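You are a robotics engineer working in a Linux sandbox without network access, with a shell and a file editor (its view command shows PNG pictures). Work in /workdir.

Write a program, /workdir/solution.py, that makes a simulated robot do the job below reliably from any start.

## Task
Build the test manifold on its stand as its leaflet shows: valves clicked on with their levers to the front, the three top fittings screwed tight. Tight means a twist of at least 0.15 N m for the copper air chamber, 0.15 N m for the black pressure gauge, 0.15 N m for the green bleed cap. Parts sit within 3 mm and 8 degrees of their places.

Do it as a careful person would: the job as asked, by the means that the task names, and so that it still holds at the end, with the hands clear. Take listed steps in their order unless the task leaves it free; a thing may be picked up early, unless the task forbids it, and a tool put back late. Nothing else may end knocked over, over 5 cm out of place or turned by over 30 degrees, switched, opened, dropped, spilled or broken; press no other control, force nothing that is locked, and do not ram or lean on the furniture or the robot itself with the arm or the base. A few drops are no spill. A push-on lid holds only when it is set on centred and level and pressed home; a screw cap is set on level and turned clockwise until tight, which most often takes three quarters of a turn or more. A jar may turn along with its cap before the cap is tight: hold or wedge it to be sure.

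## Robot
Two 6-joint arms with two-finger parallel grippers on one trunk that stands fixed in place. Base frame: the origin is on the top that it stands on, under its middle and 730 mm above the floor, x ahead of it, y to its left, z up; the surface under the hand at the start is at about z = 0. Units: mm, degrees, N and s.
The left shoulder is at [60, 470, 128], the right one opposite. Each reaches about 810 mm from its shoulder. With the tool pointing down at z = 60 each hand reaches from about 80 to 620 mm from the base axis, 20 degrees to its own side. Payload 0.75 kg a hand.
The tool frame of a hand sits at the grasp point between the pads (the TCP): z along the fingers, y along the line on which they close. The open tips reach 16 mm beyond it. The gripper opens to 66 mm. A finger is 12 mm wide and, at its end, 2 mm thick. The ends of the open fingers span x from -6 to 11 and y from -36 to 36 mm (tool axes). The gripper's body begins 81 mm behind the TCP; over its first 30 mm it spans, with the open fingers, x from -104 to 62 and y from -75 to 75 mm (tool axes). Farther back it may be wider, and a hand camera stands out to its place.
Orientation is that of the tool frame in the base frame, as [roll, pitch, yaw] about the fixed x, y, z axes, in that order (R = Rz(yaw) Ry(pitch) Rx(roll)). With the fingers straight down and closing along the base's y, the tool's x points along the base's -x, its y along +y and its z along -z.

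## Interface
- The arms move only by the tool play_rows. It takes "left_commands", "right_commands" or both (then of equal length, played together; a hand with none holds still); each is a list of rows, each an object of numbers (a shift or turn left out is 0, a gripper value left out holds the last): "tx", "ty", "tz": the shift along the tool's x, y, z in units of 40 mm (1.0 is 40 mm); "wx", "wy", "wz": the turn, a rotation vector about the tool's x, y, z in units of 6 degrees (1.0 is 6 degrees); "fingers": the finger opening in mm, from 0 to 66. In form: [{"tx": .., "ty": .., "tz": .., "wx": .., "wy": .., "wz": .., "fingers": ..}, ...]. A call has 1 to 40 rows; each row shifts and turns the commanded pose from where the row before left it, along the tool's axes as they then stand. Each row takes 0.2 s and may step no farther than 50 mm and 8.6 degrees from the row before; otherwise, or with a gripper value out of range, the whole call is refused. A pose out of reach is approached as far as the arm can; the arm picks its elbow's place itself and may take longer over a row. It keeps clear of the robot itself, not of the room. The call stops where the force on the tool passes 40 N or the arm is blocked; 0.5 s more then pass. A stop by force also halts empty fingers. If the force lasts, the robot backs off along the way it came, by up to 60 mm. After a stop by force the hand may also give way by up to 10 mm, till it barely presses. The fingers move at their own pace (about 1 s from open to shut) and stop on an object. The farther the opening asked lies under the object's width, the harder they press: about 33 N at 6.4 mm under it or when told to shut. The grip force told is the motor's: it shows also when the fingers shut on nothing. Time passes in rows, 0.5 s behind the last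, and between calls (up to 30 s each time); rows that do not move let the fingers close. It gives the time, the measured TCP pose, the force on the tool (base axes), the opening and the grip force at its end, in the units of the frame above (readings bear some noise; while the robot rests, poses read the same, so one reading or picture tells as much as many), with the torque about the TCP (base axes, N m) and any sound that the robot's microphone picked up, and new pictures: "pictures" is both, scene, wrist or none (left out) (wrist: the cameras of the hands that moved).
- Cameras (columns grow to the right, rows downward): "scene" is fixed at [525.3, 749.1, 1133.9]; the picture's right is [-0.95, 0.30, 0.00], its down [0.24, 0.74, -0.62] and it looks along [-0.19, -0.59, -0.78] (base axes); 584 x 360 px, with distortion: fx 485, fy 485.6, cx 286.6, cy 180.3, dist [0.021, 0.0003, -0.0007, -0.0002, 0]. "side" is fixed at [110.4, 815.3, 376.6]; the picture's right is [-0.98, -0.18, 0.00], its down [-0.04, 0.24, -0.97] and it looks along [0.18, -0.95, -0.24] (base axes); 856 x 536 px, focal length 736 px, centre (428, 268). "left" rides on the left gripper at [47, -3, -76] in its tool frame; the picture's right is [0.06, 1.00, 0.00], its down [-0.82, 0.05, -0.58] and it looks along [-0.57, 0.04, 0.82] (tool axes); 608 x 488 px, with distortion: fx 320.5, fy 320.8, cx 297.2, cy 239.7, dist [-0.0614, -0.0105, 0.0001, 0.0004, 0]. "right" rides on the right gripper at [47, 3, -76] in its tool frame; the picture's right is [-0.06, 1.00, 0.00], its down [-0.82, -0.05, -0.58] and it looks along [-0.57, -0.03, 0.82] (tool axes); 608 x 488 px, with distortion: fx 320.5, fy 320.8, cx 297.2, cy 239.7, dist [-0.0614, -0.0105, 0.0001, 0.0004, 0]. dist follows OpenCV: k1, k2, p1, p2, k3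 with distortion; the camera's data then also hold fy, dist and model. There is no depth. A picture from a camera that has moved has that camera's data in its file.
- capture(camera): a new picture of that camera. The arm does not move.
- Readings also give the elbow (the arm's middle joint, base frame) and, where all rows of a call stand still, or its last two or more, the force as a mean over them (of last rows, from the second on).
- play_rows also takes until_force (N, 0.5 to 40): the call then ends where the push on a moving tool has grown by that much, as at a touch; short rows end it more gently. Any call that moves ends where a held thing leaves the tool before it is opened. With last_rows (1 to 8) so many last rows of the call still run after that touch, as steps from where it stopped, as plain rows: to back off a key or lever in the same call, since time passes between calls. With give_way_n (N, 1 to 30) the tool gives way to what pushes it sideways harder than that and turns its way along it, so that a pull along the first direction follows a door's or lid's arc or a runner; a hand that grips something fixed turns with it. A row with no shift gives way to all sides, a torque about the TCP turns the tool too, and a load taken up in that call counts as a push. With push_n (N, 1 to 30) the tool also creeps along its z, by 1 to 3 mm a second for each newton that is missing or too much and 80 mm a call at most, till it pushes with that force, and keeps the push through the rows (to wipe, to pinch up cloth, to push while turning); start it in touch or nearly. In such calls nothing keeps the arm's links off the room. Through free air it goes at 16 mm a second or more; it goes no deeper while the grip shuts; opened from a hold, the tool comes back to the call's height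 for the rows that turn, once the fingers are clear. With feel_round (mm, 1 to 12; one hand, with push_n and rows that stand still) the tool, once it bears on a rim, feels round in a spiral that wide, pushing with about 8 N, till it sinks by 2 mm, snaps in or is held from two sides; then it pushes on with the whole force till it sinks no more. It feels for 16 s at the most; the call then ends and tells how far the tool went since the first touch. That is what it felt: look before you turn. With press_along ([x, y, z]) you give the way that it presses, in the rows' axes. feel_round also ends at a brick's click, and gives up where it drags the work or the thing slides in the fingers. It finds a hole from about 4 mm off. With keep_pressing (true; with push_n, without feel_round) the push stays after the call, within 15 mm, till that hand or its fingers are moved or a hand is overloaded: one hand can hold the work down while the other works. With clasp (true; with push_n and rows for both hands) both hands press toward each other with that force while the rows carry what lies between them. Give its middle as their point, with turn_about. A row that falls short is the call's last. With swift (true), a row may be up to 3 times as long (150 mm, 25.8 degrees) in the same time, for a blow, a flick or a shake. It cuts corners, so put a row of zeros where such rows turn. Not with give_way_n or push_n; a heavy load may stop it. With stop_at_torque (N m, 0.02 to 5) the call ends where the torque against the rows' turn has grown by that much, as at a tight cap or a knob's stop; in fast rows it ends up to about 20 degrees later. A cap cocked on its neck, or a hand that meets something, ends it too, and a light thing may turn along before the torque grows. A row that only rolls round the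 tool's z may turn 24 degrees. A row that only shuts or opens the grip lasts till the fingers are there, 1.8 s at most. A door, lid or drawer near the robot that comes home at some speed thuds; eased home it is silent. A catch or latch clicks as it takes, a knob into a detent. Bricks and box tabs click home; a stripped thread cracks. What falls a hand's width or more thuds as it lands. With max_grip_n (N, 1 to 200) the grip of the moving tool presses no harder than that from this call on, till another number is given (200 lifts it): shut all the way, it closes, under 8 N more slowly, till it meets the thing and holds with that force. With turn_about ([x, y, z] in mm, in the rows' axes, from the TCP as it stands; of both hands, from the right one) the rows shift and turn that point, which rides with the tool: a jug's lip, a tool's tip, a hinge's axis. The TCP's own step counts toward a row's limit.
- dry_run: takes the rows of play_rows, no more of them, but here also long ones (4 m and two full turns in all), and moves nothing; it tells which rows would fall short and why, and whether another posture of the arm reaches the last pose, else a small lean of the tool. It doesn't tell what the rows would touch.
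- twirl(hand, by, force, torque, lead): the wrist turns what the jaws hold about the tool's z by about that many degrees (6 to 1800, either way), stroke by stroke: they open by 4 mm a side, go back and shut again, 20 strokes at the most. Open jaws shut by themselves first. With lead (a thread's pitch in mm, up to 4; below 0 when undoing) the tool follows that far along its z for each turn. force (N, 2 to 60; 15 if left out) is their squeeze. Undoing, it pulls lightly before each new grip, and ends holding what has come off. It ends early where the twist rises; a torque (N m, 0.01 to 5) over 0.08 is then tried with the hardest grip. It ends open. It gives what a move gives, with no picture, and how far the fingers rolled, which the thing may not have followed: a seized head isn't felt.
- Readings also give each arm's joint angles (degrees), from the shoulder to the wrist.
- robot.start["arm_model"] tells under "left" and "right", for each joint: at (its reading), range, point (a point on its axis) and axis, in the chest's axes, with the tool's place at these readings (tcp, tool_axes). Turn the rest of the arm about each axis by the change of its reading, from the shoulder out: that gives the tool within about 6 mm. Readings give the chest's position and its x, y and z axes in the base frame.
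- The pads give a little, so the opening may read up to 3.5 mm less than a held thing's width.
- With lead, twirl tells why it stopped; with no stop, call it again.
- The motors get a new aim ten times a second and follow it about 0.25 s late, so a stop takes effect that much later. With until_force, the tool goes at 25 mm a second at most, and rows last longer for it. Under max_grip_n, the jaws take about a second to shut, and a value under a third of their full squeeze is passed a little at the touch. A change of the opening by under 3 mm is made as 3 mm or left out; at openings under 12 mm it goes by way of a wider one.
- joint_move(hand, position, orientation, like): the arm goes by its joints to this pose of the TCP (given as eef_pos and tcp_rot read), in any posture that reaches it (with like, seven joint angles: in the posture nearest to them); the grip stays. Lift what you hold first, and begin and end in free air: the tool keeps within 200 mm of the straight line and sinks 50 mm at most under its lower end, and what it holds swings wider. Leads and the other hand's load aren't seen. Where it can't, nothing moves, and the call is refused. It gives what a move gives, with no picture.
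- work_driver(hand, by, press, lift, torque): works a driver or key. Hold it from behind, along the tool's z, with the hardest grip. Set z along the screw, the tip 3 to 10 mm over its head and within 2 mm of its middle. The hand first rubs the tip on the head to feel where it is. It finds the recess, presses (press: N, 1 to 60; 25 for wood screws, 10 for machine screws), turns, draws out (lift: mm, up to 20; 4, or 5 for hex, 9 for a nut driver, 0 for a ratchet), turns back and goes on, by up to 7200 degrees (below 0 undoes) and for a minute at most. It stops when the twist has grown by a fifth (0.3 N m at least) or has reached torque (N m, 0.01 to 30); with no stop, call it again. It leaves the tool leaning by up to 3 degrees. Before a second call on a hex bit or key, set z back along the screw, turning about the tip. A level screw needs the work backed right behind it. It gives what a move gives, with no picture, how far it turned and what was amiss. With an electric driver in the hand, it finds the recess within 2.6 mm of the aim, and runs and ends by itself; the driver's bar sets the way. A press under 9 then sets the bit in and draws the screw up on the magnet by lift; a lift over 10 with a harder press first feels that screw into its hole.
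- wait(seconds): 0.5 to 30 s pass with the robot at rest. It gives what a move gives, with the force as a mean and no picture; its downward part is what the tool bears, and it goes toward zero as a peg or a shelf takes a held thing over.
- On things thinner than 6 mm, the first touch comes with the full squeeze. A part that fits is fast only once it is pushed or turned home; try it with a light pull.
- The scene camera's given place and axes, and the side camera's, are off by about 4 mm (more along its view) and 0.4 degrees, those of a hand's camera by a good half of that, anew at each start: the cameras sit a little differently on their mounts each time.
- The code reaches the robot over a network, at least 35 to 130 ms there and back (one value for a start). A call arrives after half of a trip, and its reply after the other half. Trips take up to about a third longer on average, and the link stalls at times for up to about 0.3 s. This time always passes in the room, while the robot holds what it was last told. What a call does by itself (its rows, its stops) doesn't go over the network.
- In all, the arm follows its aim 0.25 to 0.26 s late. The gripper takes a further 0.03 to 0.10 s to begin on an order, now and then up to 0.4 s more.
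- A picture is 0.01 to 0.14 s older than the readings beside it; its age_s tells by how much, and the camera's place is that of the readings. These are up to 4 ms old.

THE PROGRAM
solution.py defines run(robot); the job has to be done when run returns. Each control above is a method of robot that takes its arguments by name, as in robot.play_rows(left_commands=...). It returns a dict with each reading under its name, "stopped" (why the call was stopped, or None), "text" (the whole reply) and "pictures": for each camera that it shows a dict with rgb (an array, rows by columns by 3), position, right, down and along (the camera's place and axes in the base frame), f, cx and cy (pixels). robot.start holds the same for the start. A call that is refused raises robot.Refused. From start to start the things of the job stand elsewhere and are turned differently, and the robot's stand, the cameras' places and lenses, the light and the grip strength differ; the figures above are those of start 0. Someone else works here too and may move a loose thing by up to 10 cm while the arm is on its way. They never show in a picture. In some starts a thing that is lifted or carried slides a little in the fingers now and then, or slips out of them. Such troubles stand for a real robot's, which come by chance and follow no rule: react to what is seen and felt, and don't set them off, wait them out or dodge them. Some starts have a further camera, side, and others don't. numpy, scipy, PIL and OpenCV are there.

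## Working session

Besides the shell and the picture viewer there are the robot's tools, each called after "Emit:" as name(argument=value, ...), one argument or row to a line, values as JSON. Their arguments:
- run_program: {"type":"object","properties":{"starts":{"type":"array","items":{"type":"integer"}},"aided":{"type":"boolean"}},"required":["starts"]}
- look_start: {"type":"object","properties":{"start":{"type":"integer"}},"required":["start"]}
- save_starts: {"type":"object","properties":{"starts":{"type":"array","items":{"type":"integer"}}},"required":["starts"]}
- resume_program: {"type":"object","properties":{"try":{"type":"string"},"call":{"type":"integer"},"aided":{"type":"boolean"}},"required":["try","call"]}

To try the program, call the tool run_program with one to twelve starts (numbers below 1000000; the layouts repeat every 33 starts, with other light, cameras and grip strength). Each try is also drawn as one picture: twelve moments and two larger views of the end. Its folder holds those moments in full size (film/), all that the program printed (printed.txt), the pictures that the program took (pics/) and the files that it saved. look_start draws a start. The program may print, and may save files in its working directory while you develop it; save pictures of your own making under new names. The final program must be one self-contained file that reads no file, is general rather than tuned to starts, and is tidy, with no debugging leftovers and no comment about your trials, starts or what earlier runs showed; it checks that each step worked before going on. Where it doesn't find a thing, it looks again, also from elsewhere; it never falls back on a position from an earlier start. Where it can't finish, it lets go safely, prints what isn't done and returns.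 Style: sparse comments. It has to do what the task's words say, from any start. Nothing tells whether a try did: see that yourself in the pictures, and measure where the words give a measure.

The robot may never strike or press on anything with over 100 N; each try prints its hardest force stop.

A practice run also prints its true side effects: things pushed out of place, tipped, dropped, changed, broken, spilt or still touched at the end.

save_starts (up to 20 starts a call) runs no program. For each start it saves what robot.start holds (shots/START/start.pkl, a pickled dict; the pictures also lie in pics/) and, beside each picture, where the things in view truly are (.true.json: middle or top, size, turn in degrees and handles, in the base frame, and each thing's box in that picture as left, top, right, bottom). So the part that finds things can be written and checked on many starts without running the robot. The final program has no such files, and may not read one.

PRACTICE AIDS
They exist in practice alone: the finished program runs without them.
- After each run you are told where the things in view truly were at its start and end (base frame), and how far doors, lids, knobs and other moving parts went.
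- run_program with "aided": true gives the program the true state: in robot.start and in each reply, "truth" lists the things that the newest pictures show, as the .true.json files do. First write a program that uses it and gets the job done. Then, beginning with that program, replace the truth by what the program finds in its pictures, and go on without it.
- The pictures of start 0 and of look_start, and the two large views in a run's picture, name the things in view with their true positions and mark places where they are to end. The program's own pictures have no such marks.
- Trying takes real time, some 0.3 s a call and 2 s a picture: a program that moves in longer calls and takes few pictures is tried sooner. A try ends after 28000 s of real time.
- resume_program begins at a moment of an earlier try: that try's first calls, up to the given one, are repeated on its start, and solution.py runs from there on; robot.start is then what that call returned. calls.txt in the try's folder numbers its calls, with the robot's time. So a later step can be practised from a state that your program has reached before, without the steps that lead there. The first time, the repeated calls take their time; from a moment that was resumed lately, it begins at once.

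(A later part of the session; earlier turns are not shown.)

```bash
cd /workdir; cat src/c_paint.py src/d_photo.py src/e_arm.py
```

```text
# ---------------------------------------------------------------- paints

WOOD_TONE = vec(0.19, -0.32, 4.5)
TONE_LOW, TONE_STEP, TONE_CELLS = vec(-1.2, -1.7, -2.5), vec(0.025, 0.03, 0.25), (104, 96, 16)
# paint, share, mean and spread of (log r/g, log b/g, log g) against the bare top, and the r-b correlation
TONES = [
    (WOOD, 7.0, 0.0, -0.01, -0.05, 0.035, 0.045, 0.35, -0.4),
    (WOOD, 0.7, 0.05, -0.07, -0.7, 0.04, 0.07, 0.4, -0.4),
    (BRASS, 1.0, 0.06, -0.48, 0.0, 0.04, 0.09, 0.35, -0.4),
    (BRASS, 0.35, 0.15, -0.65, -0.6, 0.07, 0.2, 0.35, -0.6),
    (BRASS, 0.15, -0.01, -0.29, 0.6, 0.055, 0.1, 0.35, -0.7),
    (COPPER, 0.55, 0.34, -0.25, -0.3, 0.05, 0.07, 0.35, -0.5),
    (COPPER, 0.35, 0.46, -0.46, -0.7, 0.055, 0.12, 0.35, -0.5),
    (COPPER, 0.1, 0.18, -0.08, 0.3, 0.12, 0.08, 0.36, -0.8),
    (RED, 1.0, 0.92, 0.13, -0.75, 0.15, 0.08, 0.4, -0.5),
    (YELLOW, 1.0, 0.0, -0.95, 0.4, 0.035, 0.22, 0.35, -0.4),
    (BLUE, 1.0, -0.7, 0.78, -0.25, 0.12, 0.07, 0.4, -0.65),
    (GREEN, 1.0, -0.76, -0.17, -0.05, 0.11, 0.07, 0.4, 0.5),
    (DARK, 1.6, -0.17, 0.29, -0.75, 0.035, 0.045, 0.35, -0.2),
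    (DARK, 0.4, -0.11, 0.21, -1.2, 0.055, 0.07, 0.4, -0.4),
    (WHITE, 1.5, -0.16, 0.24, 0.6, 0.04, 0.045, 0.3, -0.2),
    (STEEL, 1.5, -0.255, 0.335, -0.4, 0.033, 0.04, 0.3, -0.2),
]


def tone(rgb):
    g = np.log(rgb + 4)
    return np.stack([g[..., 0] - g[..., 1], g[..., 2] - g[..., 1], g[..., 1]], -1)


def tone_cell(t):
    i = np.clip((t - TONE_LOW) / TONE_STEP, 0, np.subtract(TONE_CELLS, 1)).astype(np.int32)
    return (i[..., 0] * TONE_CELLS[1] + i[..., 1]) * TONE_CELLS[2] + i[..., 2]


def wood_tone(rgb, known=None):
    """The tone of the bare top in a picture. Once a camera's hue is known, only the brightness is sought."""
    t = tone(rgb[::6, ::6]).reshape(-1, 3)
    first = mode = WOOD_TONE if known is None else known
    for width in (0.1, 0.07, 0.05, 0.04) if known is None else (0.03, 0.03):
        w = np.exp(-0.5 * (((t - mode) / [width, 1.3 * width, 0.6]) ** 2).sum(1))
        mode = (w @ t + 30 * first) / (w.sum() + 30)
        if known is not None:
            mode[:2] = known[:2]
    return mode


def paint_odds():
    t = TONE_LOW + (np.indices(TONE_CELLS).reshape(3, -1).T + 0.5) * TONE_STEP
    odds = np.zeros((len(t), HIDDEN + 1), np.float32)
    for paint, share, *row in TONES:
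        d, rho = (t - row[:3]) / row[3:6], row[6]
        m = (d[:, 0] ** 2 - 2 * rho * d[:, 0] * d[:, 1] + d[:, 1] ** 2) / (1 - rho * rho) + d[:, 2] ** 2
        odds[:, paint] += share * (1 + m / 8) ** -5.5 / (np.prod(row[3:6]) * math.sqrt(1 - rho * rho))
    return odds / (odds.sum(1, keepdims=True) + 0.02)


def paint_evidence():
    """For each tone cell: how well it goes with a paint, then how badly with the air beside that paint."""
    shares = np.bincount([row[0] for row in TONES], [row[1] for row in TONES], HIDDEN + 1)
    inside = np.clip(np.log((ODDS + 1e-4) * shares.sum() / np.maximum(shares, 1e-3)) / 2, -1, 1) * (shares > 0)
    return np.pad(np.hstack([inside, -ODDS]), ((0, 1), (0, 0))).astype(np.float32)


ODDS = paint_odds()
EVIDENCE, BLANK = paint_evidence(), len(ODDS)

# ---------------------------------------------------------------- pictures

class Photo:
    """A picture with its lens, its camera's pose and the paint odds of its pixels."""

    def __init__(self, shot, pose=None, level=None):
        soft = cv2.GaussianBlur(np.asarray(shot['rgb'], np.float32), (0, 0), 0.7)
        self.soft = (soft * 256).astype(np.uint16)
        self.size = vec(*soft.shape[1::-1])
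        self.f = vec(shot['f'], shot.get('fy', shot['f']))
        self.centre = vec(shot['cx'], shot['cy'])
        self.dist = np.asarray(shot.get('dist', np.zeros(5)), float)
        axes = np.linalg.svd(np.array([shot['right'], shot['down'], shot['along']], float).T)
        self.told = frame(axes[0] @ axes[2], shot['position'])
        self.pose = self.told if pose is None else pose
        self.wood = wood_tone(soft, level)
        self.map = self.cells(cv2.resize(soft, None, fx=0.5, fy=0.5, interpolation=cv2.INTER_AREA))
        self.screens = []

    def to_pixels(self, P):
        xy = P[..., :2] / np.maximum(P[..., 2:], 1.0)
        r2 = np.minimum((xy * xy).sum(-1, keepdims=True), 2.5)
        return xy * (1 + self.dist[0] * r2 + self.dist[1] * r2 * r2) * self.f + self.centre

    def project(self, X):
        return self.to_pixels(apply(inv(self.pose), X))

    def to_rays(self, uv):
        bent = (np.asarray(uv, float) - self.centre) / self.f
        xy = bent
        for _ in range(7):
            r2 = np.minimum((xy * xy).sum(-1, keepdims=True), 2.5)
            xy = bent / (1 + self.dist[0] * r2 + self.dist[1] * r2 * r2)
        return unit(np.concatenate([xy, np.ones_like(xy[..., :1])], -1))

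    def within(self, uv, margin=2):
        return ((uv > margin) & (uv < self.size - 1 - margin)).all(-1)

    def colours(self, uv):
        uv = uv.astype(np.float32)
        return cv2.remap(self.soft, uv[..., 0], uv[..., 1], cv2.INTER_LINEAR, borderMode=cv2.BORDER_REPLICATE) / 256

    def cells(self, rgb):
        return tone_cell(tone(rgb) - self.wood)

    def cells_at(self, P, cells=None):
        """The tone cells at points given in camera axes; BLANK where nothing is to be seen."""
        uv = self.to_pixels(P)
        i = np.clip((uv + 0.5) / 2, 0, self.size / 2 - 1).astype(np.int32)
        found = (self.left if cells is None else cells)[i[..., 1], i[..., 0]]
        return np.where(self.within(uv, 0) & (P[..., 2] > 25), found, BLANK)

    def blank_out(self, shape, T, cells):
        """Hides what a shape covers from later searches."""
        M = inv(self.pose) @ T
        for piece in shape.pieces:
            P = apply(M, piece)
            if (P[:, 2] > 5).sum() > 2:
                hull = cv2.convexHull(np.clip(self.to_pixels(P[P[:, 2] > 5]) / 2, -2000, 2000).astype(np.int32))
                cv2.fillConvexPoly(cells, hull, BLANK)

    def cast(self, scene, rays):
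        """As Shape.cast, over (shape, pose) pairs and in camera axes; also gives the pair's index."""
        n = len(rays)
        best, paint, face, owner = np.full(n, np.inf), np.full(n, OPEN), np.full(n, -1), np.full(n, -1)
        for k, (shape, T) in enumerate(scene):
            view = inv(T) @ self.pose
            to = apply(inv(view), shape.middle)
            near = np.flatnonzero((rays @ to) * np.abs(rays @ to) > to @ to - shape.radius ** 2) \
                if norm(to) > shape.radius else np.arange(n)
            if len(near):
                t, p, f = shape.cast(view[:3, 3], rays[near] @ view[:3, :3].T)
                met = t < best[near]
                i = near[met]
                best[i], paint[i], face[i], owner[i] = t[met], p[met], f[met] + 1000 * k, k
        return best, paint, face, owner

    def contour(self, scene, k):
        """The visible edge points of scene[k], with their normals and the paints on both sides."""
        shape, T = scene[k]
        M = inv(self.pose) @ T
        X, steps = shape.outline(inv(M)[:3, 3])
        P = apply(M, X)
        uv = self.to_pixels(P)
        run = self.to_pixels(P + 0.01 * steps @ M[:3, :3].T) - uv
        i = np.flatnonzero((P[:, 2] > 25) & self.within(uv, 3) & (np.abs(run).sum(1) > 0.002))
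        far = np.linalg.norm(P[i], axis=1)
        i = i[self.cast(scene, P[i] / far[:, None])[0] > far - 0.4]
        normal = unit(run[i])[:, ::-1] * [1, -1]
        reach, paint, face, owner = (a.reshape(2, -1) for a in self.cast(
            scene, self.to_rays(np.concatenate([uv[i] - 0.9 * normal, uv[i] + 0.9 * normal]))))
        behind = reach > np.linalg.norm(P[i], axis=1) + 3
        paint = np.where((paint == HIDDEN) & behind, OPEN, paint)
        own = (owner == k).any(0) & (face[0] != face[1]) & (paint != HIDDEN).all(0)
        i = i[own]
        return {'index': i, 'X': X[i], 'uv': uv[i], 'normal': normal[own], 'paint': paint[:, own],
                'weight': np.minimum(1.0, np.linalg.norm(run[i], axis=1) * 100 / 4)}

    def match(self, c, reach):
        """Finds each contour point's edge along its normal: adds 'offset' (pixels) and 'trust'."""
        n, half = len(c['uv']), int(reach) + 4
        if not n:
            return dict(c, offset=np.zeros(0), trust=np.zeros(0))
        t, rows = np.arange(-half, half + 1), np.arange(n)
        line = c['uv'][:, None] + t[None, :, None] * c['normal'][:, None]
        along = 0.8 * c['normal'][:, None, ::-1] * [1, -1]
        rgb = (self.colours(line + along) + self.colours(line - along)) / 2
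        cell = self.cells(rgb)
        pa, pb = (ODDS[cell, p[:, None]] for p in c['paint'])
        pa, pb = (np.where(p[:, None] == OPEN, 1 - y, x) for p, x, y in zip(c['paint'], (pa, pb), (pb, pa)))

        def mean3(x, start):
            return sum(x[:, start + j:len(t) - 7 + start + j] for j in range(3)) / 3

        step = np.maximum(mean3(pa, 0) + mean3(pa, 1) - 2 * mean3(pa, 4), 0) / 2 * 0.5 \
            + np.maximum(mean3(pb, 4) + mean3(pb, 5) - 2 * mean3(pb, 1), 0) / 2 * 0.5
        flat = np.log(rgb + 12)
        slope = np.diff(flat, axis=1)
        grey = slope.mean(2, keepdims=True)
        sharp = np.sqrt((grey[..., 0] ** 2 + 4 * ((slope - grey) ** 2).sum(2)))[:, 3:-3]
        plain = (c['paint'][0] == c['paint'][1]) | (c['paint'] == HOLE).any(0)
        step = np.where(plain[:, None], 0.35, step)
        mid = t[3:-4] + 0.5
        score = step * sharp / (sharp + 0.1) * np.exp(-0.35 * (mid / reach) ** 2)
        best = score.argmax(1) + 3
        jump = rgb[rows, best + 3] + rgb[rows, best + 2] - rgb[rows, best - 1] - rgb[rows, best - 2]
        rate = (np.diff(rgb, axis=1) * unit(jump)[:, None]).sum(2)
        peak = best - 1 + np.stack([rate[rows, best + j] for j in (-1, 0, 1)]).argmax(0)
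        low, top, high = (rate[rows, peak + j] for j in (-1, 0, 1))
        fine = np.clip(0.5 * (high - low) / np.maximum(2 * top - low - high, 1e-3), -0.5, 0.5)
        trust = np.clip((score.max(1) - 0.1) / 0.3, 0, 1) * np.where(plain, 1.0 * (reach < 4.5), 1.0)
        return dict(c, offset=t[peak] + 0.5 + fine, trust=trust, plain=plain)

    def gradient(self, X, normal):
        """Pixels moved along each normal per mm that the points X move."""
        P = apply(inv(self.pose), X)
        uv = self.to_pixels(P)
        g = [((self.to_pixels(P + 0.05 * e) - uv) * normal).sum(1) / 0.05 for e in np.eye(3)]
        return np.stack(g, 1) @ self.pose[:3, :3].T, uv


# ---------------------------------------------------------------- arms

FRICTION = vec(0.25, 0.45, 0.38, 0.1, 0.08, 0.25)
STIFFNESS = vec(1.25, 4.5, 4.5, 0.88, 1.15, 0.42)
DROOP = vec(0, 0.161, 0.133, 1.0, 0.25, 3.3)
ROW_KEYS = 'tx', 'ty', 'tz', 'wx', 'wy', 'wz'


class Trouble(Exception):
    """A step did not go as planned."""


def sag(side, q):
    """How far each joint's aim has to lie from it to carry the arm's weight."""
    T, axes, points = chain(side, q)
    links = ((0.8, (points[1] + points[2]) / 2, 2), (0.7, (points[2] + points[3]) / 2, 4),
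             (0.8, apply(T, (-10, 0, -110)), 6))
    torque = np.zeros(6)
    for mass, middle, joints in links:
        torque[:joints] += (np.cross(middle - points, 0.00981 * mass * EZ) * axes).sum(1)[:joints]
    return torque * DROOP


class Arm:
    """One arm: its readings, its estimated errors and the aim that its motors have."""

    def __init__(self, robot, side):
        self.robot, self.side = robot, side
        self.offsets, self.base = np.zeros(6), np.zeros(3)
        self.mount, self.wobble = np.eye(4), np.zeros(6)
        self.read(robot.start)
        self.lag, self.friction, self.mate = np.zeros(6), FRICTION, None
        self.aim = self.q + sag(side, self.q)

    def read(self, reply):
        side = self.side
        R = Rotation.from_euler('xyz', reply[side + '_tcp_rot'], degrees=True).as_matrix()
        told = np.delete(reply[side + '_joint angles'], 2) * SENSE[side]
        q = inverse(side, frame(R, reply[side + '_eef_pos']), told)
        self.q = told if q is None or np.abs(q - told).max() > 1 else q
        self.gap, self.grip = reply[side + '_finger_gap'], reply[side + '_finger_force']
        self.force = np.array(reply.get(side + '_mean force', reply[side + '_ft_force']), float)
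        self.torque = np.array(reply[side + '_ft_torque'], float)

    def pose_at(self, q):
        T = shifted(forward(self.side, q + self.offsets), self.base)
        return frame(rotv(self.wobble[3:]) @ T[:3, :3], T[:3, 3] + self.wobble[:3])

    @property
    def pose(self):
        return self.pose_at(self.q)

    def joints_for(self, T, spare=0):
        """The readings at which the tool truly has this pose, or None."""
        T = frame(rotv(-self.wobble[3:]) @ T[:3, :3], T[:3, 3] - self.wobble[:3] - self.base)
        q = inverse(self.side, T)
        return None if q is None or slack(q - self.offsets) < spare else q - self.offsets

    def line(self, A, B, spare=0):
        """Joint angles along the straight way between two poses, or None."""
        far, turn = apart(A, B)
        path = [self.joints_for(between(A, B, s), spare) for s in np.linspace(0, 1, 2 + int(far / 14 + turn / 8))]
        return None if any(q is None for q in path) or np.abs(np.diff(path, axis=0)).max() > 40 else path

    def strain(self, q, force, point, torque=(0, 0, 0)):
        """How far the aim has to lie from q for the hand to press on a point with this force and torque."""
        _, axes, points = chain(self.side, q + self.offsets)
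        moment = np.cross(point - self.base - points, force) / 1000 + torque
        return (moment * axes).sum(1) / STIFFNESS

    def rows_to(self, aims, step):
        rows, last = [], self.aim
        for aim in aims:
            n = 1
            while True:
                poses = [forward(self.side, last + (aim - last) * s) for s in np.linspace(0, 1, n + 1)]
                steps = [inv(a) @ b for a, b in zip(poses, poses[1:])]
                values = [np.r_[D[:3, 3] / 40, logr(D[:3, :3]) / 6] for D in steps]
                excess = max(max(norm(v[:3]) * 40 / step, norm(v[3:]) * 6 / 8.3) for v in values)
                excess = max(excess, np.abs(aim - last).max() / n / 12)
                if excess <= 1:
                    break
                n = max(n + 1, int(n * excess))
            rows += [dict(zip(ROW_KEYS, map(float, v))) for v in values]
            last = aim
        return rows

    def send(self, aims, step=45, fingers=None, picture=False, **options):
        """Plays the aims; sets .stopped if the robot did not go through with them."""
        rows = self.rows_to(aims, step)
        if fingers is not None:
            rows[0]['fingers'] = float(np.clip(fingers, 0, 66))
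        for k in range(0, len(rows), 40):
            shown = 'wrist' if picture and k + 40 >= len(rows) else 'none'
            reply = self.robot.play_rows(**{self.side + '_commands': rows[k:k + 40]}, pictures=shown, **options)
            self.take(reply)
            if self.stopped:
                return reply
        self.aim = aims[-1]
        return reply

    def take(self, reply):
        self.read(reply)
        self.mate.read(reply)
        self.stopped = reply['stopped'] or 'out of reach' in reply['text']
        trace('reply', self.side, reply)
        if self.stopped:
            self.anchor()

    def anchor(self):
        """Takes the arm to hang freely from its aim."""
        self.lag = np.zeros(6)
        self.aim = self.q + sag(self.side, self.q)

    def aims_for(self, path):
        """Aims that make up for the arm's weight and friction along a path."""
        aims, last = [], self.q
        for q in path:
            self.lag = self.lag + (self.friction * np.sign(q - last) - self.lag) * np.minimum(1, np.abs(q - last) / 0.12)
            aims.append(q + sag(self.side, q) + self.lag)
            last = q
        return aims

    def play(self, path, free=True, **options):
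        """Takes the joints through the path and then eases the aim, so that they don't creep on."""
        way, aims = path[-1] - self.q, self.aims_for(path)
        telling = np.sign(self.lag) * (np.abs(way) > 0.2) * (np.abs(way).max() < 8)
        reply = self.send(aims + [aims[-1]] * 2 + [aims[-1] - self.lag], **options)
        self.lag = np.zeros(6)
        if free:
            self.friction = np.clip(self.friction + 0.1 * telling * np.clip(path[-1] - self.q, -0.4, 0.4), 0, 2 * FRICTION)
            trace('rest', self.side, way, path[-1] - self.q)
            self.anchor()
        return reply

    def fingers(self, opening, **options):
        return self.send([self.aim] * 2, fingers=opening, **options)
```

```bash
cd /workdir; cat src/f_parts.py src/g_fit.py
```

```text
# ---------------------------------------------------------------- parts

PITCH = 80.0
VALVES = 'red', 'yellow', 'blue'


def sphere_points(n):
    k = np.arange(n) + 0.5
    z, a = 1 - 2 * k / n, k * math.pi * (3 - math.sqrt(5))
    return np.stack([np.sqrt(1 - z * z) * np.cos(a), np.sqrt(1 - z * z) * np.sin(a), z], 1)


def turns(n, period=360):
    return np.arange(n) * period / n


class Kind:
    """What a sort of thing looks like from all sides, and the ways in which it can lie."""

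    VIEWS = sphere_points(90)

    def __init__(self, shape, keys, rests, dots=80, twins=(rx(0), rx(180))):
        self.shape, self.keys = shape.done(), keys
        self.rests, self.twins = np.array(rests), np.array([frame(R) for R in twins])
        stencils = [self.stencil(view, dots) for view in self.VIEWS]
        self.points, self.paints, self.areas = (np.array(a) for a in zip(*stencils))
        self.inner = dots
        self.skin = np.vstack([skin(piece, 8) for piece in shape.pieces if np.ptp(piece, axis=0).min() > 0.1])

    def stencil(self, view, dots):
        shape = self.shape
        u = unit(np.cross(view, EZ))
        axes = np.array([u, np.cross(view, u)])
        flat = (shape.cloud - shape.middle) @ axes.T
        step = math.sqrt(np.prod(np.ptp(flat, axis=0)) / (5 * dots))
        grid = np.stack(np.meshgrid(*(np.arange(a - 3 * step, b + 3 * step, step)
                                      for a, b in zip(flat.min(0), flat.max(0)))), -1)
        eye = shape.middle + 600 * view
        rays = unit(grid.reshape(-1, 2) @ axes - 600 * view)
        far, paint, _ = shape.cast(eye, rays)
        air = ~np.isfinite(far).reshape(grid.shape[:2])
        gap, nearest = ndimage.distance_transform_edt(air, return_indices=True)
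        nearest = np.ravel_multi_index(nearest, air.shape).ravel()
        inner, ring = np.flatnonzero(~air), np.flatnonzero((gap > 1.2) & (gap < 2.5))
        i = np.concatenate([a[(np.arange(n) * 0.618034 % 1 * len(a)).astype(int)]
                            for a, n in ((inner, dots), (ring, dots // 2))])
        return eye + rays[i] * far[nearest[i], None], paint[nearest[i]] + air.ravel()[i] * (HIDDEN + 1), \
            len(inner) * step ** 2

    def evidence(self, photo, poses):
        """For each pose: the area of well-painted surface less that of ill-painted, and the area in view."""
        M = (inv(photo.pose) @ poses).astype(np.float32)
        score, seen = np.zeros((2, len(M)))
        uv = photo.to_pixels(M[:, :3, 3])
        margin = -self.shape.radius * photo.f[0] / np.maximum(M[:, 2:3, 3], 30) / 2
        i = np.flatnonzero((M[:, 2, 3] > 20) & photo.within(uv, margin))
        R, t = M[i, :3, :3], M[i, :3, 3]
        k = ((-np.einsum('nij,ni->nj', R, t) - self.shape.middle) @ self.VIEWS.T).argmax(1)
        cells = photo.cells_at(self.points[k].astype(np.float32) @ R.transpose(0, 2, 1) + t[:, None])
        weight = self.areas[k] * np.clip(350 / np.maximum(t[:, 2], 1), 0, 1) ** 2 / self.inner
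        score[i] = EVIDENCE[cells, self.paints[k]].sum(1) * weight
        seen[i] = (cells[:, :self.inner] != BLANK).sum(1) * weight
        return score, seen


def rests(upright, lying, spins=1, yaws=16):
    poses = [frame(rz(a) @ rx(flip), (0, 0, upright)) for flip in (0, 180) for a in turns(1 if spins == 1 else 12)]
    return poses + [frame(rz(a) @ ry(90) @ rz(b), (0, 0, lying)) for a in turns(yaws) for b in turns(spins)]


def valve_kind(paint):
    shape = Shape().rod(-35, -15.2, 13.3, BRASS).rod(15.2, 35, 13.3, BRASS)
    shape.lathe([(-15.2, 13.3), (-10.4, 15.9), (5.9, 15.9), (15.2, 13.3)], paint)
    shape.block(corners((21.5, 28.7), (-6.5, 6.5), (-8.1, 26.4)), paint).rod(15, 21.5, 3, HOLE, axis=EX)
    twins = [rz(a) @ rx(b) for a in turns(16) for b in (0, 180)]
    return Kind(shape.disc(35, 9.2, HOLE).disc(-35, 9.2, HOLE), [paint], rests(35, 15, 8), 160, twins)


def stand_kind():
    shape = Shape().block(corners((-38.8, 38.8), (-109.8, 109.8), (0, 12)), STEEL)
    for y, paint in ((PITCH, RED), (0, YELLOW), (-PITCH, BLUE)):
        shape.block([rz(a) @ (14, 0, z) + y * EY for a in turns(6) for z in (11.9, 29.6)], BRASS)
        shape.rod(29.6, 48.8, 7.5, COPPER, y * EY).disc(12.1, 6.9, paint, (-28.3, y, 0))
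    for k in (1, -1):
        shape.block(corners((-11.1, 11.1), (k * 109.8, k * 131.7), (0, 4.8)), STEEL)
        shape.rod(4.8, 6.4, 4.8, WHITE, k * 122.1 * EY)
    return Kind(shape, [STEEL], [np.eye(4)], 300)


def header_kind():
    shape = Shape().rod(-99.6, 99.6, 12.6, BRASS, (0, 0, 2), EX)
    for x in (-PITCH, 0, PITCH):
        shape.rod(-32, 2, 13.1, BRASS, x * EX).rod(2, 20.3, 10.3, BRASS, x * EX).rod(20.3, 32, 5.1, BRASS, x * EX)
        shape.disc(-32, 8.5, HOLE, x * EX)
    poses = [frame(rz(a) @ rx(b), (0, 0, z)) for a in turns(18, 180) for b, z in ((0, 32), (90, 13), (-90, 13))]
    return Kind(shape, [BRASS], poses, 200, [rx(a) for a in turns(8)])


def oval(a, b, z0, z1):
    return [(a * math.cos(t), b * math.sin(t), z) for t in np.radians(turns(20)) for z in (z0, z1)]


def make_kinds():
    held = Shape().block(oval(17, 15.5, -27, 27), DARK).block(oval(9.2, 8.4, -27.1, 27.1), HOLE)
    pipe = Shape().rod(-50, 50, 7.6, COPPER).disc(50, 6.7, HOLE).disc(-50, 6.7, HOLE)
    sleeve = Shape().rod(-27, 27, 16.8, DARK).disc(27, 9.2, HOLE).disc(-27, 9.2, HOLE)
    chamber = Shape().rod(-38.5, -24.5, 11, BRASS).disc(-38.5, 6.5, HOLE)
    chamber.lathe([(-24.5, 11.1), (-16, 13.1), (29, 13.1), (34.5, 10.3), (38.8, 3.5)], COPPER)
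    gauge = Shape().rod(-19, -1.2, 11.2, BRASS).rod(-1.2, 19, 24.7, DARK).disc(19.1, 22.1, WHITE).disc(-19, 6.5, HOLE)
    cap = Shape().rod(-14, 1, 11.1, BRASS).lathe([(1, 15), (12, 15.1), (14, 14.2)], GREEN).disc(-14, 6.5, HOLE)
    return {
        'stand': stand_kind(), 'header': header_kind(),
        'red': valve_kind(RED), 'yellow': valve_kind(YELLOW), 'blue': valve_kind(BLUE),
        'pipe': Kind(pipe, [COPPER], rests(50, 8)[1:14]), 'sleeve': Kind(sleeve, [DARK], rests(27, 16)[1:10]),
        'held sleeve': Kind(held, [DARK], rests(27, 16)),
        'chamber': Kind(chamber, [COPPER], rests(38.5, 13.5, yaws=24), 120),
        'gauge': Kind(gauge, [WHITE, DARK], rests(19, 22), 120),
        'cap': Kind(cap, [GREEN], rests(14, 14)),
    }


CUPS = [(3, 40), (59, 40), (115, 40)]
# each board: where to seek it, its pegs' height, its pegs, its cups
BOARDS = [((230, 470, 20, 270), 30, [(-121, 40), (-56, 40), (-96, -42), (28, -42), (103, -42)], CUPS),
          ((230, 470, -500, -260), 21, [(-80, 41), (0, 41), (79, 41), (-89.5, -40), (4.5, -40), (98.5, -40)], [])]


def board_shape(height, pegs, cups):
    shape = Shape().block(corners((-145, 145), (-75, 75), (0, 12)), WOOD)
    for x, y in pegs:
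        shape.rod(12, height, 7, WOOD, (x, y, 0))
    for x, y in cups:
        shape.rod(12, 29, 13, WOOD, (x, y, 0))
    return shape.done()


FINGER = np.array([[8.4, 0, 16.1], [8.4, 2.2, 16.1], [-1.5, 0, 16.3], [-1.5, 2.2, 16.3],
                   [18.5, 4, -33], [17.5, 22.4, -30], [-24.4, 6.3, -47], [-24, 22, -40]])


def finger_shape(k, paint):
    grown = FINGER + (FINGER - FINGER.mean(0)) * vec(0.1, 0.1, 0.03) * (paint == HIDDEN)
    shape = Shape().block(grown * (1, k, 1), paint).rod(3, 26, 15, HIDDEN, (20, 0, -53), k * EY)
    return shape.block(corners((-25, 24), (3 * k, 26 * k), (-75, -46)), HIDDEN).done()


HAND_BLOCKS = [((-25, 22), (-75, 75), (-93, -70)), ((-28, 22), (-30, 30), (-130, -90)),
               ((-104, -28), (-26, 26), (-128, -85)), ((22, 62), (-22, 22), (-93, -70))]


def hand_shape():
    shape = Shape().rod(-230, -130, 36, HIDDEN)
    for block in HAND_BLOCKS:
        shape.block(corners(*block), HIDDEN)
    return shape.done()


FINGER_SCREENS = {k: finger_shape(k, HIDDEN) for k in (1, -1)}
HAND_SCREEN = hand_shape()

# ---------------------------------------------------------------- fitting shapes to pictures

RNG = np.random.default_rng(1)


def moved(T, twist):
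    """T shifted, and turned about its own origin, by one twist or by each of many."""
    twist = np.asarray(twist, float)
    out = np.tile(T, twist.shape[:-1] + (1, 1))
    out[..., :3, :3] = Rotation.from_rotvec(twist[..., 3:], degrees=True).as_matrix() @ T[:3, :3]
    out[..., :3, 3] += twist[..., :3]
    return out


def twist_from(A, B):
    return np.r_[B[:3, 3] - A[:3, 3], logr(B[:3, :3] @ A[:3, :3].T)]


def spread(*sigmas):
    return np.diag(np.repeat(np.square(sigmas, dtype=float), 6 // len(sigmas)))


def draws(cov, n):
    return RNG.standard_normal((n, 6)) @ np.linalg.cholesky(cov + 1e-6 * np.eye(6)).T


def evidence(kind, photos, poses):
    return sum(np.array(kind.evidence(photo, poses)) for photo in photos)


def polish(kind, photos, T, cov, scales=(1, 0.7, 0.5, 0.35, 0.25)):
    """Moves a pose at random towards the best match of paints."""
    for scale in scales:
        twists = np.vstack([np.zeros(6), draws(cov * scale ** 2, 90)])
        best = np.argsort(-evidence(kind, photos, moved(T, twists))[0])
        options = moved(T, [twists[best[0]], twists[best[:4]].mean(0), twists[best[:12]].mean(0)])
        scores = evidence(kind, photos, options)[0]
        T = options[scores.argmax()]
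    return T, scores.max()


class Fit:
    """A shape's pose fitted to the edges in pictures, and how sharply and how well they fix it."""

    def __init__(self, shape, photos, start, mean, cov, reaches, others=()):
        prior, T = np.linalg.inv(cov + 1e-4 * np.eye(6)), start
        for reach in reaches:
            self.info, self.pull, self.agreed, self.points = np.zeros((6, 6)), np.zeros(6), 0.0, 0.0
            for photo in photos:
                self.add(photo, [(shape, T)] + photo.screens + list(others), reach)
            step = np.linalg.solve(self.info + prior, self.pull + prior @ twist_from(T, mean))
            T, self.pull = moved(T, step), self.pull - self.info @ step
        self.pose, self.share = T, self.agreed / max(self.points, 1.0)
        error = twist_from(mean, T)
        self.surprise = math.sqrt(error @ prior @ error)

    def worth(self):
        return self.agreed * self.share / (1 + self.surprise / 40)

    def add(self, photo, scene, reach):
        T = scene[0][1]
        c = photo.match(photo.contour(scene, 0), reach)
        if len(c['X']) < 3:
            return
        X = apply(T, c['X'])
        G = photo.gradient(X, c['normal'])[0]
        J = np.hstack([G, np.radians(np.cross(X - T[:3, 3], G))])
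        grain = np.maximum(0.8, 0.35 * np.linalg.norm(G, axis=1))
        scale = np.maximum(grain, reach / 2.5)
        w = c['weight'] * c['trust'] * np.where(c['plain'], 0.3, 1) / (1 + (c['offset'] / scale) ** 2) ** 2 / scale ** 2
        self.info += J.T @ (J * w[:, None])
        self.pull += J.T @ (w * c['offset'])
        counted = c['weight'] * np.where(c['plain'], 0.4 * (c['paint'] == HOLE).any(0), 1)
        self.agreed += counted @ ((np.abs(c['offset']) < 1.6 * grain) & (c['trust'] > 0.3))
        self.points += counted.sum()


def seeds(kind, photos, places, count):
    """The places at which the kind's own paints show best."""
    total, seen = np.zeros((2, len(places)))
    for photo in photos:
        cells = photo.cells_at(apply(inv(photo.pose), places))
        total += EVIDENCE[cells[:, None], kind.keys].max(1)
        seen += cells != BLANK
    score = total / (seen + 1)
    best = np.argsort(-score)[:40 * count]
    best = best[score[best] > 0.1]
    boxes = np.floor(places[best, :2] / 50).astype(int) @ (1000, 1)
    rank = np.array([(boxes[:k] == box).sum() for k, box in enumerate(boxes)])
    return places[best[np.argsort(rank, kind='stable')[:count]]] if len(best) else places[:0]


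def candidates(kind, photos, ground, count=6):
    """Poses in which a kind may rest on or just over the given ground points, the best first."""
    scored = []
    for height in np.unique(kind.rests[:, 2, 3]):
        ways = kind.rests[kind.rests[:, 2, 3] == height]
        places = seeds(kind, photos, ground + height * EZ, min(400, 6000 // len(ways)))
        poses = np.repeat(ways, len(places), 0)
        poses[:, :3, 3] = np.tile(places, (len(ways), 1))
        scored += list(zip(evidence(kind, photos, poses)[0], poses)) if len(poses) else []
    chosen = []
    for score, T in sorted(scored, key=lambda pair: -pair[0])[:1500]:
        beside = [U for U in chosen if norm(U[:2, 3] - T[:2, 3]) < 22]
        if score > 0 and len(chosen) < count and len(beside) < 3 and all(apart(T, U)[1] > 60 for U in beside):
            chosen.append(T)
    cov = spread(3.5, 3.5, 3.5, *[min(12, 400 / kind.shape.radius)] * 3)
    return sorted((polish(kind, photos, T, cov) for T in chosen), key=lambda pair: -pair[1])


def find_board(photos, region, height, pegs, cups):
    """The pose of a peg board, from its pegs' light tops and the pipes in its cups."""
    x, y = np.arange(region[0] - 150, region[1] + 150, 2.0), np.arange(region[2] - 150, region[3] + 150, 2.0)
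    flat = np.stack(np.meshgrid(x, y, [0]), -1)[:, :, 0]
    tops, copper, seen = np.zeros((3,) + flat.shape[:2])
    for photo in photos:
        P, Q = (apply(inv(photo.pose), flat + z * EZ) for z in (height, 70))
        cells = photo.cells_at(P)
        grey = np.log(photo.colours(photo.to_pixels(P))[..., 1] + 4)
        near = (cells != BLANK) * (P[..., 2] < 450) * (EVIDENCE[cells, WOOD] > -0.7)
        light = cv2.GaussianBlur(grey, (0, 0), 1.2) - cv2.medianBlur((grey * 40).astype(np.uint8), 15) / 40
        tops, seen = tops + near * np.clip(light / 0.3, -1, 1), seen + near
        copper += np.maximum(EVIDENCE[photo.cells_at(Q), COPPER], 0)
    maps = [cv2.GaussianBlur(m, (0, 0), 1.2) for m in (tops / (seen + 0.7), copper / (copper.max() + 1))]
    best = (0, None)
    for yaw in np.arange(-40, 41):
        total = sum(np.roll(m, -np.rint((rz(yaw)[:2, :2] @ spot)[::-1] / 2).astype(int), (0, 1))
                    for m, spots in zip(maps, (pegs, cups)) for spot in spots)[75:-75, 75:-75]
        j, i = np.unravel_index(total.argmax(), total.shape)
        if total[j, i] > best[0]:
            best = total[j, i], frame(rz(yaw), flat[j + 75, i + 75])
    trace('board', best[0], None)
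    return best[1] if best[0] > 1.2 else None
```

```bash
cd /workdir; cat src/h_world.py src/i_room.py
```

```text
# ---------------------------------------------------------------- what is known

ARM_DOUBT = np.r_[1.0, 0.3, 0.3, 3.0, 2.5, 3.0, 5, 5, 3, [0.4] * 3, [0.2] * 3]
WOBBLE = spread(0.45, 0.12)
MODEL_ERROR = spread(0.2, 0.3)


def carry(R, origin, point):
    """Takes a twist about origin, in axes R, to the same about point in base axes."""
    return np.block([[R, np.radians(np.cross(R.T, point - origin)).T], [np.zeros((3, 3)), R]])


class Thing:
    def __init__(self, name, kinds, slot):
        self.name, self.sort, self.slot = name, name.split()[0], slice(slot, slot + 6)
        self.free_kind = kinds[self.sort]
        self.held_kind = kinds.get('held ' + self.sort, self.free_kind)
        self.round = self.sort in ('pipe', 'sleeve', 'chamber', 'gauge', 'cap')
        self.local, self.holder = None, None

    @property
    def kind(self):
        return self.free_kind if self.holder is None else self.held_kind

    @property
    def pose(self):
        return self.local if self.holder is None else self.holder.pose @ self.local


class World:
    """A Kalman filter over both arms' errors and all things' poses, fed by the hand cameras."""

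    def __init__(self, robot):
        self.robot, self.kinds = robot, make_kinds()
        self.arms = {side: Arm(robot, side) for side in SHOULDER}
        self.slots = {'left': 0, 'right': 21}
        names = ['stand', 'pipe 1', 'pipe 2', 'pipe 3', 'header', 'red', 'yellow', 'blue',
                 'chamber', 'gauge', 'cap', 'sleeve 1', 'sleeve 2']
        self.things = {name: Thing(name, self.kinds, 42 + 6 * k) for k, name in enumerate(names)}
        self.stand = self.things['stand']
        self.cov = np.zeros((42 + 6 * len(names),) * 2)
        self.wood, self.last_q, self.boards, self.obstacles = {}, {}, [], []
        self.left, self.right = self.arms['left'], self.arms['right']
        self.left.mate, self.right.mate = self.right, self.left
        for side, arm in self.arms.items():
            k = self.slots[side]
            self.cov[k:k + 15, k:k + 15] = np.diag(ARM_DOUBT ** 2)
            self.cov[k + 15:k + 21, k + 15:k + 21] = WOBBLE
            self.last_q[side] = arm.q
            self.find_mount(arm, robot.start['pictures'][side])
        self.put(self.stand, frame(None, (340, -145, 0)), spread(30, 45, 0.01, 0.01, 0.01, 2))

    def find_mount(self, arm, shot):
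        """Where the camera sits on the hand, from the fingers' edges."""
        photo, shape = Photo(shot), Shape()
        self.wood[arm.side] = photo.wood
        photo.pose = inv(arm.pose) @ photo.told
        for k in (1, -1):
            shift = k * arm.gap / 2 * EY - photo.pose[:3, 3]
            shape.block(FINGER * (1, k, 1) + shift, DARK).rod(3, 26, 15, HIDDEN, (20, 0, -53) + shift, k * EY)
            shape.block(corners((-25, 24), (3 * k, 26 * k), (-75, -46)) + shift, HIDDEN)
        T = frame(None, photo.pose[:3, 3])
        fit = Fit(shape.done(), [photo], T, T, spread(2, 0.25), (14, 14, 10, 8, 6, 4, 3, 3))
        arm.mount = T @ inv(fit.pose) @ photo.pose

    def known(self):
        return [thing for thing in self.things.values() if thing.local is not None]

    def put(self, thing, local, cov, holder=None, ties=None):
        """Gives a thing a new place; ties tell how that place moves with the other unknowns."""
        thing.local, thing.holder = local, holder
        ties = np.zeros((6, len(self.cov))) if ties is None else ties
        shared = ties @ self.cov
        self.cov[thing.slot], self.cov[:, thing.slot] = shared, shared.T
        self.cov[thing.slot, thing.slot] = shared @ ties.T + cov

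    def put_on_stand(self, thing, pose, cov):
        ties = np.zeros((6, len(self.cov)))
        ties[:, self.stand.slot] = carry(np.eye(3), self.stand.pose[:3, 3], pose[:3, 3])
        self.put(thing, pose, cov, ties=ties)

    def put_down(self, thing, cov):
        self.put(thing, thing.pose, cov, ties=self.tool_rates(thing.holder, thing.holder.q, thing.pose[:3, 3]))

    def loosen(self, thing, cov):
        self.cov[thing.slot, thing.slot] += cov

    def tool_rates(self, arm, q, point):
        T, axes, points = chain(arm.side, q + arm.offsets)
        A, k = np.zeros((6, len(self.cov))), self.slots[arm.side]
        A[:, k:k + 6] = np.vstack([np.radians(np.cross(axes, point - points - arm.base)).T, axes.T])
        A[:3, k + 6:k + 9] = np.eye(3)
        A[:, k + 15:k + 21] = carry(np.eye(3), T[:3, 3], point)
        return A

    def rates(self, photo, thing):
        """How the thing's pose, seen from the photo's camera, moves with each unknown."""
        arm, point = photo.arm, thing.pose[:3, 3]
        A, k = -self.tool_rates(arm, photo.q, point), self.slots[arm.side]
        A[:, k + 9:k + 15] = -carry(arm.pose_at(photo.q)[:3, :3], photo.pose[:3, 3], point)
        if thing.holder is None:
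            A[:, thing.slot] = np.eye(6)
        else:
            A += self.tool_rates(thing.holder, thing.holder.q, point)
            A[:, thing.slot] = carry(thing.holder.pose[:3, :3], point, point)
        return A

    def correct(self, step):
        for side, arm in self.arms.items():
            d = step[self.slots[side]:]
            arm.offsets, arm.base, arm.wobble = arm.offsets + d[:6], arm.base + d[6:9], arm.wobble + d[15:21]
            arm.mount = moved(arm.mount, d[9:15])
        for thing in self.known():
            thing.local = moved(thing.local, step[thing.slot])

    def fade(self, arm, q):
        """The part of an arm's error that no model holds fades as the arm moves away."""
        keep = math.exp(-norm(q - self.last_q[arm.side]) / 25)
        s = slice(self.slots[arm.side] + 15, self.slots[arm.side] + 21)
        arm.wobble, self.last_q[arm.side] = arm.wobble * keep, q
        self.cov[s] *= keep
        self.cov[:, s] *= keep
        self.cov[s, s] += (1 - keep ** 2) * WOBBLE

    def develop(self, arm, shot):
        photo = Photo(shot, level=self.wood[arm.side])
        other = arm.mate
        photo.arm, photo.q, photo.gap = arm, arm.q, arm.gap
        photo.beside = other.q, other.gap
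        self.fade(other, other.q)
        self.recall(photo)
        for shape, T in photo.screens[:2]:
            photo.blank_out(shape, T, photo.map)
        photo.left = photo.map.copy()
        if not any(thing.holder is other for thing in self.known()):
            for shape, T in photo.screens[2:]:
                photo.blank_out(shape, T, photo.left)
        return photo

    def recall(self, photo):
        self.fade(photo.arm, photo.q)
        self.aim(photo)

    def aim(self, photo):
        """Sets the photo's camera, and the hands that hide things from it, by the present estimate."""
        own, far = photo.arm.pose_at(photo.q), photo.arm.mate.pose_at(photo.beside[0])
        photo.pose = own @ photo.arm.mount
        photo.screens = [(shape, T @ frame(None, k * gap / 2 * EY)) for T, gap in ((own, photo.gap), (far, photo.beside[1]))
                         for k, shape in FINGER_SCREENS.items()] + [(HAND_SCREEN, far)]

    def around(self, thing, T):
        scene = [(t.kind.shape, t.pose) for t in self.known() if t is not thing] + self.boards
        return [(shape, U) for shape, U in scene if norm(U[:3, 3] - T[:3, 3]) < 150 + shape.radius]

    def in_view(self, photo, thing):
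        """The share of a thing that a photo should show."""
        cloud = thing.kind.skin
        X = apply(inv(photo.pose) @ thing.pose, cloud[::1 + len(cloud) // 60])
        shown = (X[:, 2] > 25) & photo.within(photo.to_pixels(X))
        if shown.any():
            shown &= photo.cast(photo.screens + self.around(thing, thing.pose), unit(X))[0] > np.linalg.norm(X, axis=1) - 3
        return float(shown.mean())

    def measure(self, photo, thing):
        """Fits the thing in the photo, near to where it is expected."""
        A, kind, mean = self.rates(photo, thing), thing.kind, thing.pose
        cov = A @ self.cov @ A.T + MODEL_ERROR
        doubt = math.sqrt(np.trace(cov[:3, :3]) + np.trace(cov[3:, 3:]) * (kind.shape.radius / 100) ** 2)
        pixels = doubt * photo.f[0] / max(norm(mean[:3, 3] - photo.pose[:3, 3]), 100)
        starts = [mean]
        if pixels > 7:
            poses = moved(mean, draws(cov, 2000 if pixels > 30 else 400))
            near = np.linalg.inv(np.linalg.inv(cov) + np.linalg.inv(spread(8, 8)))
            starts = [polish(kind, [photo], poses[kind.evidence(photo, poses)[0].argmax()], near)[0], mean]
        reaches, others = (10, 7, 5, 4, 3, 3) if pixels > 3.5 else (5, 4, 3, 3), self.around(thing, mean)
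        best = max((Fit(kind.shape, [photo], T, mean, cov, reaches, others) for T in starts), key=Fit.worth)
        axis = best.pose[:3, 2]
        steps = int(min(4, math.sqrt(axis @ cov[3:, 3:] @ axis) / 2.4)) * (thing.sort in VALVES)
        spun = [moved(best.pose, np.r_[0, 0, 0, 6 * k * axis]) for k in range(-steps, steps + 1) if k]
        return max([best] + [Fit(kind.shape, [photo], T, mean, cov, (7, 5, 4, 3), others) for T in spun], key=Fit.worth)

    def absorb(self, photo, thing, fit):
        blunt = np.linalg.inv(np.eye(6) + fit.info @ MODEL_ERROR)
        info, pull = blunt @ fit.info, blunt @ fit.pull
        camera, total = photo.pose, np.zeros(len(self.cov))
        for _ in range(3):
            back = camera @ inv(photo.pose)
            A = np.kron(np.eye(2), back[:3, :3]) @ self.rates(photo, thing)
            gain = self.cov @ A.T @ np.linalg.inv(np.eye(6) + info @ A @ self.cov @ A.T)
            step = gain @ (pull - info @ (twist_from(fit.pose, back @ thing.pose) - A @ total))
            self.correct(step - total)
            self.aim(photo)
            total = step
        self.cov -= gain @ info @ A @ self.cov
        self.cov = (self.cov + self.cov.T) / 2

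    def observe(self, photo, thing):
        """Takes in what the photo shows of the thing; False if it is not there, None if out of sight."""
        if self.in_view(photo, thing) < 0.2:
            return None
        fit = self.measure(photo, thing)
        trace('observe', thing.name, fit)
        if fit.points < 12:
            return None
        if fit.share < 0.45 or fit.surprise > 6:
            return False
        self.absorb(photo, thing, fit)
        return True

    def judge(self, thing, photos, T):
        kind = thing.kind
        views = sorted(photos, key=lambda photo: -kind.evidence(photo, T[None])[1][0])[:4]
        fit = Fit(kind.shape, views, T, T, spread(6, 15), (7, 5, 4, 3, 3), self.around(thing, T))
        score, seen = evidence(kind, photos, fit.pose[None])[:, 0]
        fit.paint, fit.merit = score / max(seen, 1), score * fit.share ** 0.5
        trace('find', thing.name, fit)
        return fit

    def find(self, thing, photos, ground):
        """Searches the photos for a thing whose place is not known."""
        kind = thing.kind
        fits = [self.judge(thing, photos, T) for T, _ in candidates(kind, photos, ground)[:3]]
        if not fits:
            return False
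        twins = max(fits, key=lambda fit: fit.merit).pose @ kind.twins[1:]
        for k in np.argsort(-evidence(kind, photos, twins)[0])[:3 if len(twins) > 8 else 1]:
            fits.append(self.judge(thing, photos, polish(kind, photos, twins[k], spread(2, 6), (1, 0.5))[0]))
        best = max(fits, key=lambda fit: fit.merit * (fit.paint > 0.4 and fit.share > 0.5))
        trace('best', thing.name, best)
        if best.paint <= 0.4 or best.share <= 0.5:
            return False
        self.put(thing, best.pose, 4 * np.linalg.inv(best.info + np.linalg.inv(spread(3, 8))) + spread(1.5, 2))
        return True

    def find_boards(self, photos):
        found = [(board, find_board(photos, *board)) for board in BOARDS]
        self.boards = [(board_shape(*board[1:]), T) for board, T in found if T is not None]
        return [T @ frame(None, (x, y, 62)) for board, T in found if T is not None for x, y in board[3]]

    def find_all(self, photos, ground):
        """Finds the boards, the pipes in their cups, and all else that has no known place."""
        cups = self.find_boards(photos)
        lost = [thing for thing in self.things.values() if thing.local is None]
        for thing in self.known():
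            self.explain(thing, photos)
        for thing in lost:
            while cups and thing.local is None and thing.name.startswith('pipe'):
                fit = self.judge(thing, photos, cups[0])
                if fit.paint > 0.3:
                    self.put(thing, cups[0], spread(2, 2, 0.4, 1, 1, 1))
                cups.pop(0)
            if thing.local is not None or self.find(thing, photos, ground):
                self.explain(thing, photos)

    def explain(self, thing, photos):
        if thing is not self.stand:
            for photo in photos:
                photo.blank_out(thing.kind.shape, thing.pose, photo.left)


def ground_points(x, y, step=8):
    return corners(np.arange(*x, step), np.arange(*y, step), (0, 12))


def trace(*a):
    pass

# ---------------------------------------------------------------- keeping clear

FINGER_BLOCKS = [FINGER, corners((-25, 24), (3, 26), (-75, -46))]


def solid(blocks):
    shape = Shape()
    for points in blocks:
        shape.block(points, HIDDEN)
    return shape.done()


def hand_beads():
    """Balls that cover a hand: their middles, their radii and how they move with the opening."""
    fine, coarse = skin(FINGER, 3.5), np.vstack([skin(block, 9) for block in FINGER_BLOCKS])
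    finger = np.vstack([FINGER, fine[fine[:, 2] > -14], coarse[coarse[:, 2] <= -14]])
    body = np.vstack([skin(corners(*block), 16) for block in HAND_BLOCKS])
    wrist = np.outer(np.arange(-230, -139, 22), EZ)
    radius = np.clip(-finger[:, 2] / 20, 0, 3)
    return (np.vstack([finger, finger * (1, -1, 1), body, wrist]),
            np.r_[radius, radius, [5] * len(body), [44] * len(wrist)],
            np.repeat([0.5, -0.5, 0], [len(finger), len(finger), len(body) + len(wrist)]))


BEADS, BEAD_RADII, BEAD_SLIDE = hand_beads()
FINGER_SOLIDS = {k: solid([block * (1, k, 1) for block in FINGER_BLOCKS]) for k in (1, -1)}
LINK = Shape().rod(-40, 340, 42, HIDDEN).done()
LINK_MARKS = np.linspace(0, 1, 9)[:, None]
FIXTURES = [(Shape().rod(0, 1200, 45, HIDDEN).done(), frame(None, (-20, 0, 0)))] + [
    (solid([corners((-130, 62), (-75, 75), (0, 135))]), frame(None, p * (1, 1, 0))) for p in SHOULDER.values()]


def hand_points(gap):
    return BEADS + np.outer(BEAD_SLIDE * gap, EY)


def hand_solids(T, gap):
    return [(HAND_SCREEN, T)] + [(shape, T @ frame(None, k * gap / 2 * EY)) for k, shape in FINGER_SOLIDS.items()]


def arm_solids(arm, q, gap):
    joints = chain(arm.side, q + arm.offsets)[2][1:4] + arm.base
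    links = [(LINK, frame(rotv(swing(EZ, b - a)), a)) for a, b in zip(joints, joints[1:])]
    return hand_solids(arm.pose_at(q), gap) + links


def clearance(solids, X, radii=0.0, limit=30.0):
    """The least gap between balls (..., n, 3) and (shape, pose) pairs, up to a limit."""
    flat = X.reshape(-1, 3)
    radii = np.broadcast_to(radii, X.shape[:-1]).ravel()
    gaps = np.full(len(flat), limit)
    low, high, squares = flat.min(0), flat.max(0), (flat * flat).sum(1)
    for shape, T in solids:
        middle = apply(T, shape.middle)
        if norm(middle - np.clip(middle, low, high)) < shape.radius + limit + 45:
            i = np.flatnonzero(squares - 2 * flat @ middle + middle @ middle < (shape.radius + limit + radii) ** 2)
            if len(i):
                gaps[i] = np.minimum(gaps[i], shape.distance((flat[i] - T[:3, 3]) @ T[:3, :3]) - radii[i])
    return gaps.reshape(X.shape[:-1]).min(-1)


class Room:
    """What one arm has to keep clear of."""

    def __init__(self, world, arm, without=(), beside=None, more=()):
        self.arm, mate = arm, arm.mate
        things = [t for t in world.known() if t not in without and t.holder is not arm]
        self.solids = [(t.kind.shape, t.pose) for t in things] + world.boards + world.obstacles + FIXTURES
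        self.solids += list(more) + (arm_solids(mate, mate.q, mate.gap) if beside is None else beside)
        self.load = next((apply(t.local, t.kind.skin) for t in world.known() if t.holder is arm and t not in without),
                         np.zeros((0, 3)))

    def gaps(self, path, gap, limit=30.0):
        arm, hand = self.arm, np.vstack([hand_points(gap), self.load])
        radii = np.r_[BEAD_RADII, np.zeros(len(self.load)), [45] * 14]
        X = []
        for q in path:
            shoulder, elbow, wrist = chain(arm.side, q + arm.offsets)[2][1:4] + arm.base
            X.append(np.vstack([apply(arm.pose_at(q), hand), elbow + LINK_MARKS * (wrist - elbow),
                                elbow + LINK_MARKS[:5] * (shoulder - elbow)]))
        X = np.array(X)
        return np.minimum(clearance(self.solids, X, radii, limit), (X[..., 2] - radii).min(1))

    def passable(self, stops, gap, ends, margin):
        """Whether straight joint moves between the stops keep the margin, which may shrink to the ends' own."""
        path, side = [stops[0]], self.arm.side
        for a, b in zip(stops, stops[1:]):
            n = 1 + int(np.abs((b - a) * (9, 9, 7, 4, 4, 2)).sum() / 22)
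            path += list(a + np.outer(np.arange(1, n + 1) / n, b - a))
        tools = np.array([forward(side, q)[:3, 3] for q in path])
        need = np.minimum(margin, np.minimum(ends[0] + 0.1 * np.linalg.norm(tools - tools[0], axis=1),
                                             ends[1] + 0.1 * np.linalg.norm(tools - tools[-1], axis=1)) - 1)
        order = np.argsort(np.arange(len(path)) * 0.618034 % 1)
        return all((self.gaps([path[k] for k in i], gap, margin + 1) >= need[i]).all()
                   for i in np.split(order, [3, 9, 20, 40]) if len(i))

    def route(self, goal, gap):
        """Stops for a free way from where the arm is to the goal, or None."""
        arm, start = self.arm, self.arm.q
        ends = self.gaps([start, goal], gap)

        def lifted(q, far):
            """A posture near q, most often higher and nearer to the shoulder."""
            T = arm.pose_at(q)
            way = RNG.normal(0, 0.45, 3) + 0.8 * EZ - 0.3 * T[:3, 2] + 0.4 * unit(SHOULDER[arm.side] - T[:3, 3])
            found = arm.joints_for(shifted(T, way * RNG.uniform(0, far)), 2)
            return found if found is not None and np.abs(found - q).max() < 70 else q - RNG.uniform(0, far / 8) * EYE6[1]

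        for margin in (20, 10):
            if self.passable([start, goal], gap, ends, margin):
                return [goal]
            for far in (90, 150, 220, 280):
                for k in range(12):
                    vias = [lifted((start + goal) / 2, far)] if k < 4 else [lifted(start, far), lifted(goal, far)]
                    if k > 8:
                        vias.insert(1, lifted((vias[0] + vias[1]) / 2, far))
                    if min(map(slack, vias)) > 0 and self.passable([start, *vias, goal], gap, ends, margin):
                        return vias + [goal]
        return None
```

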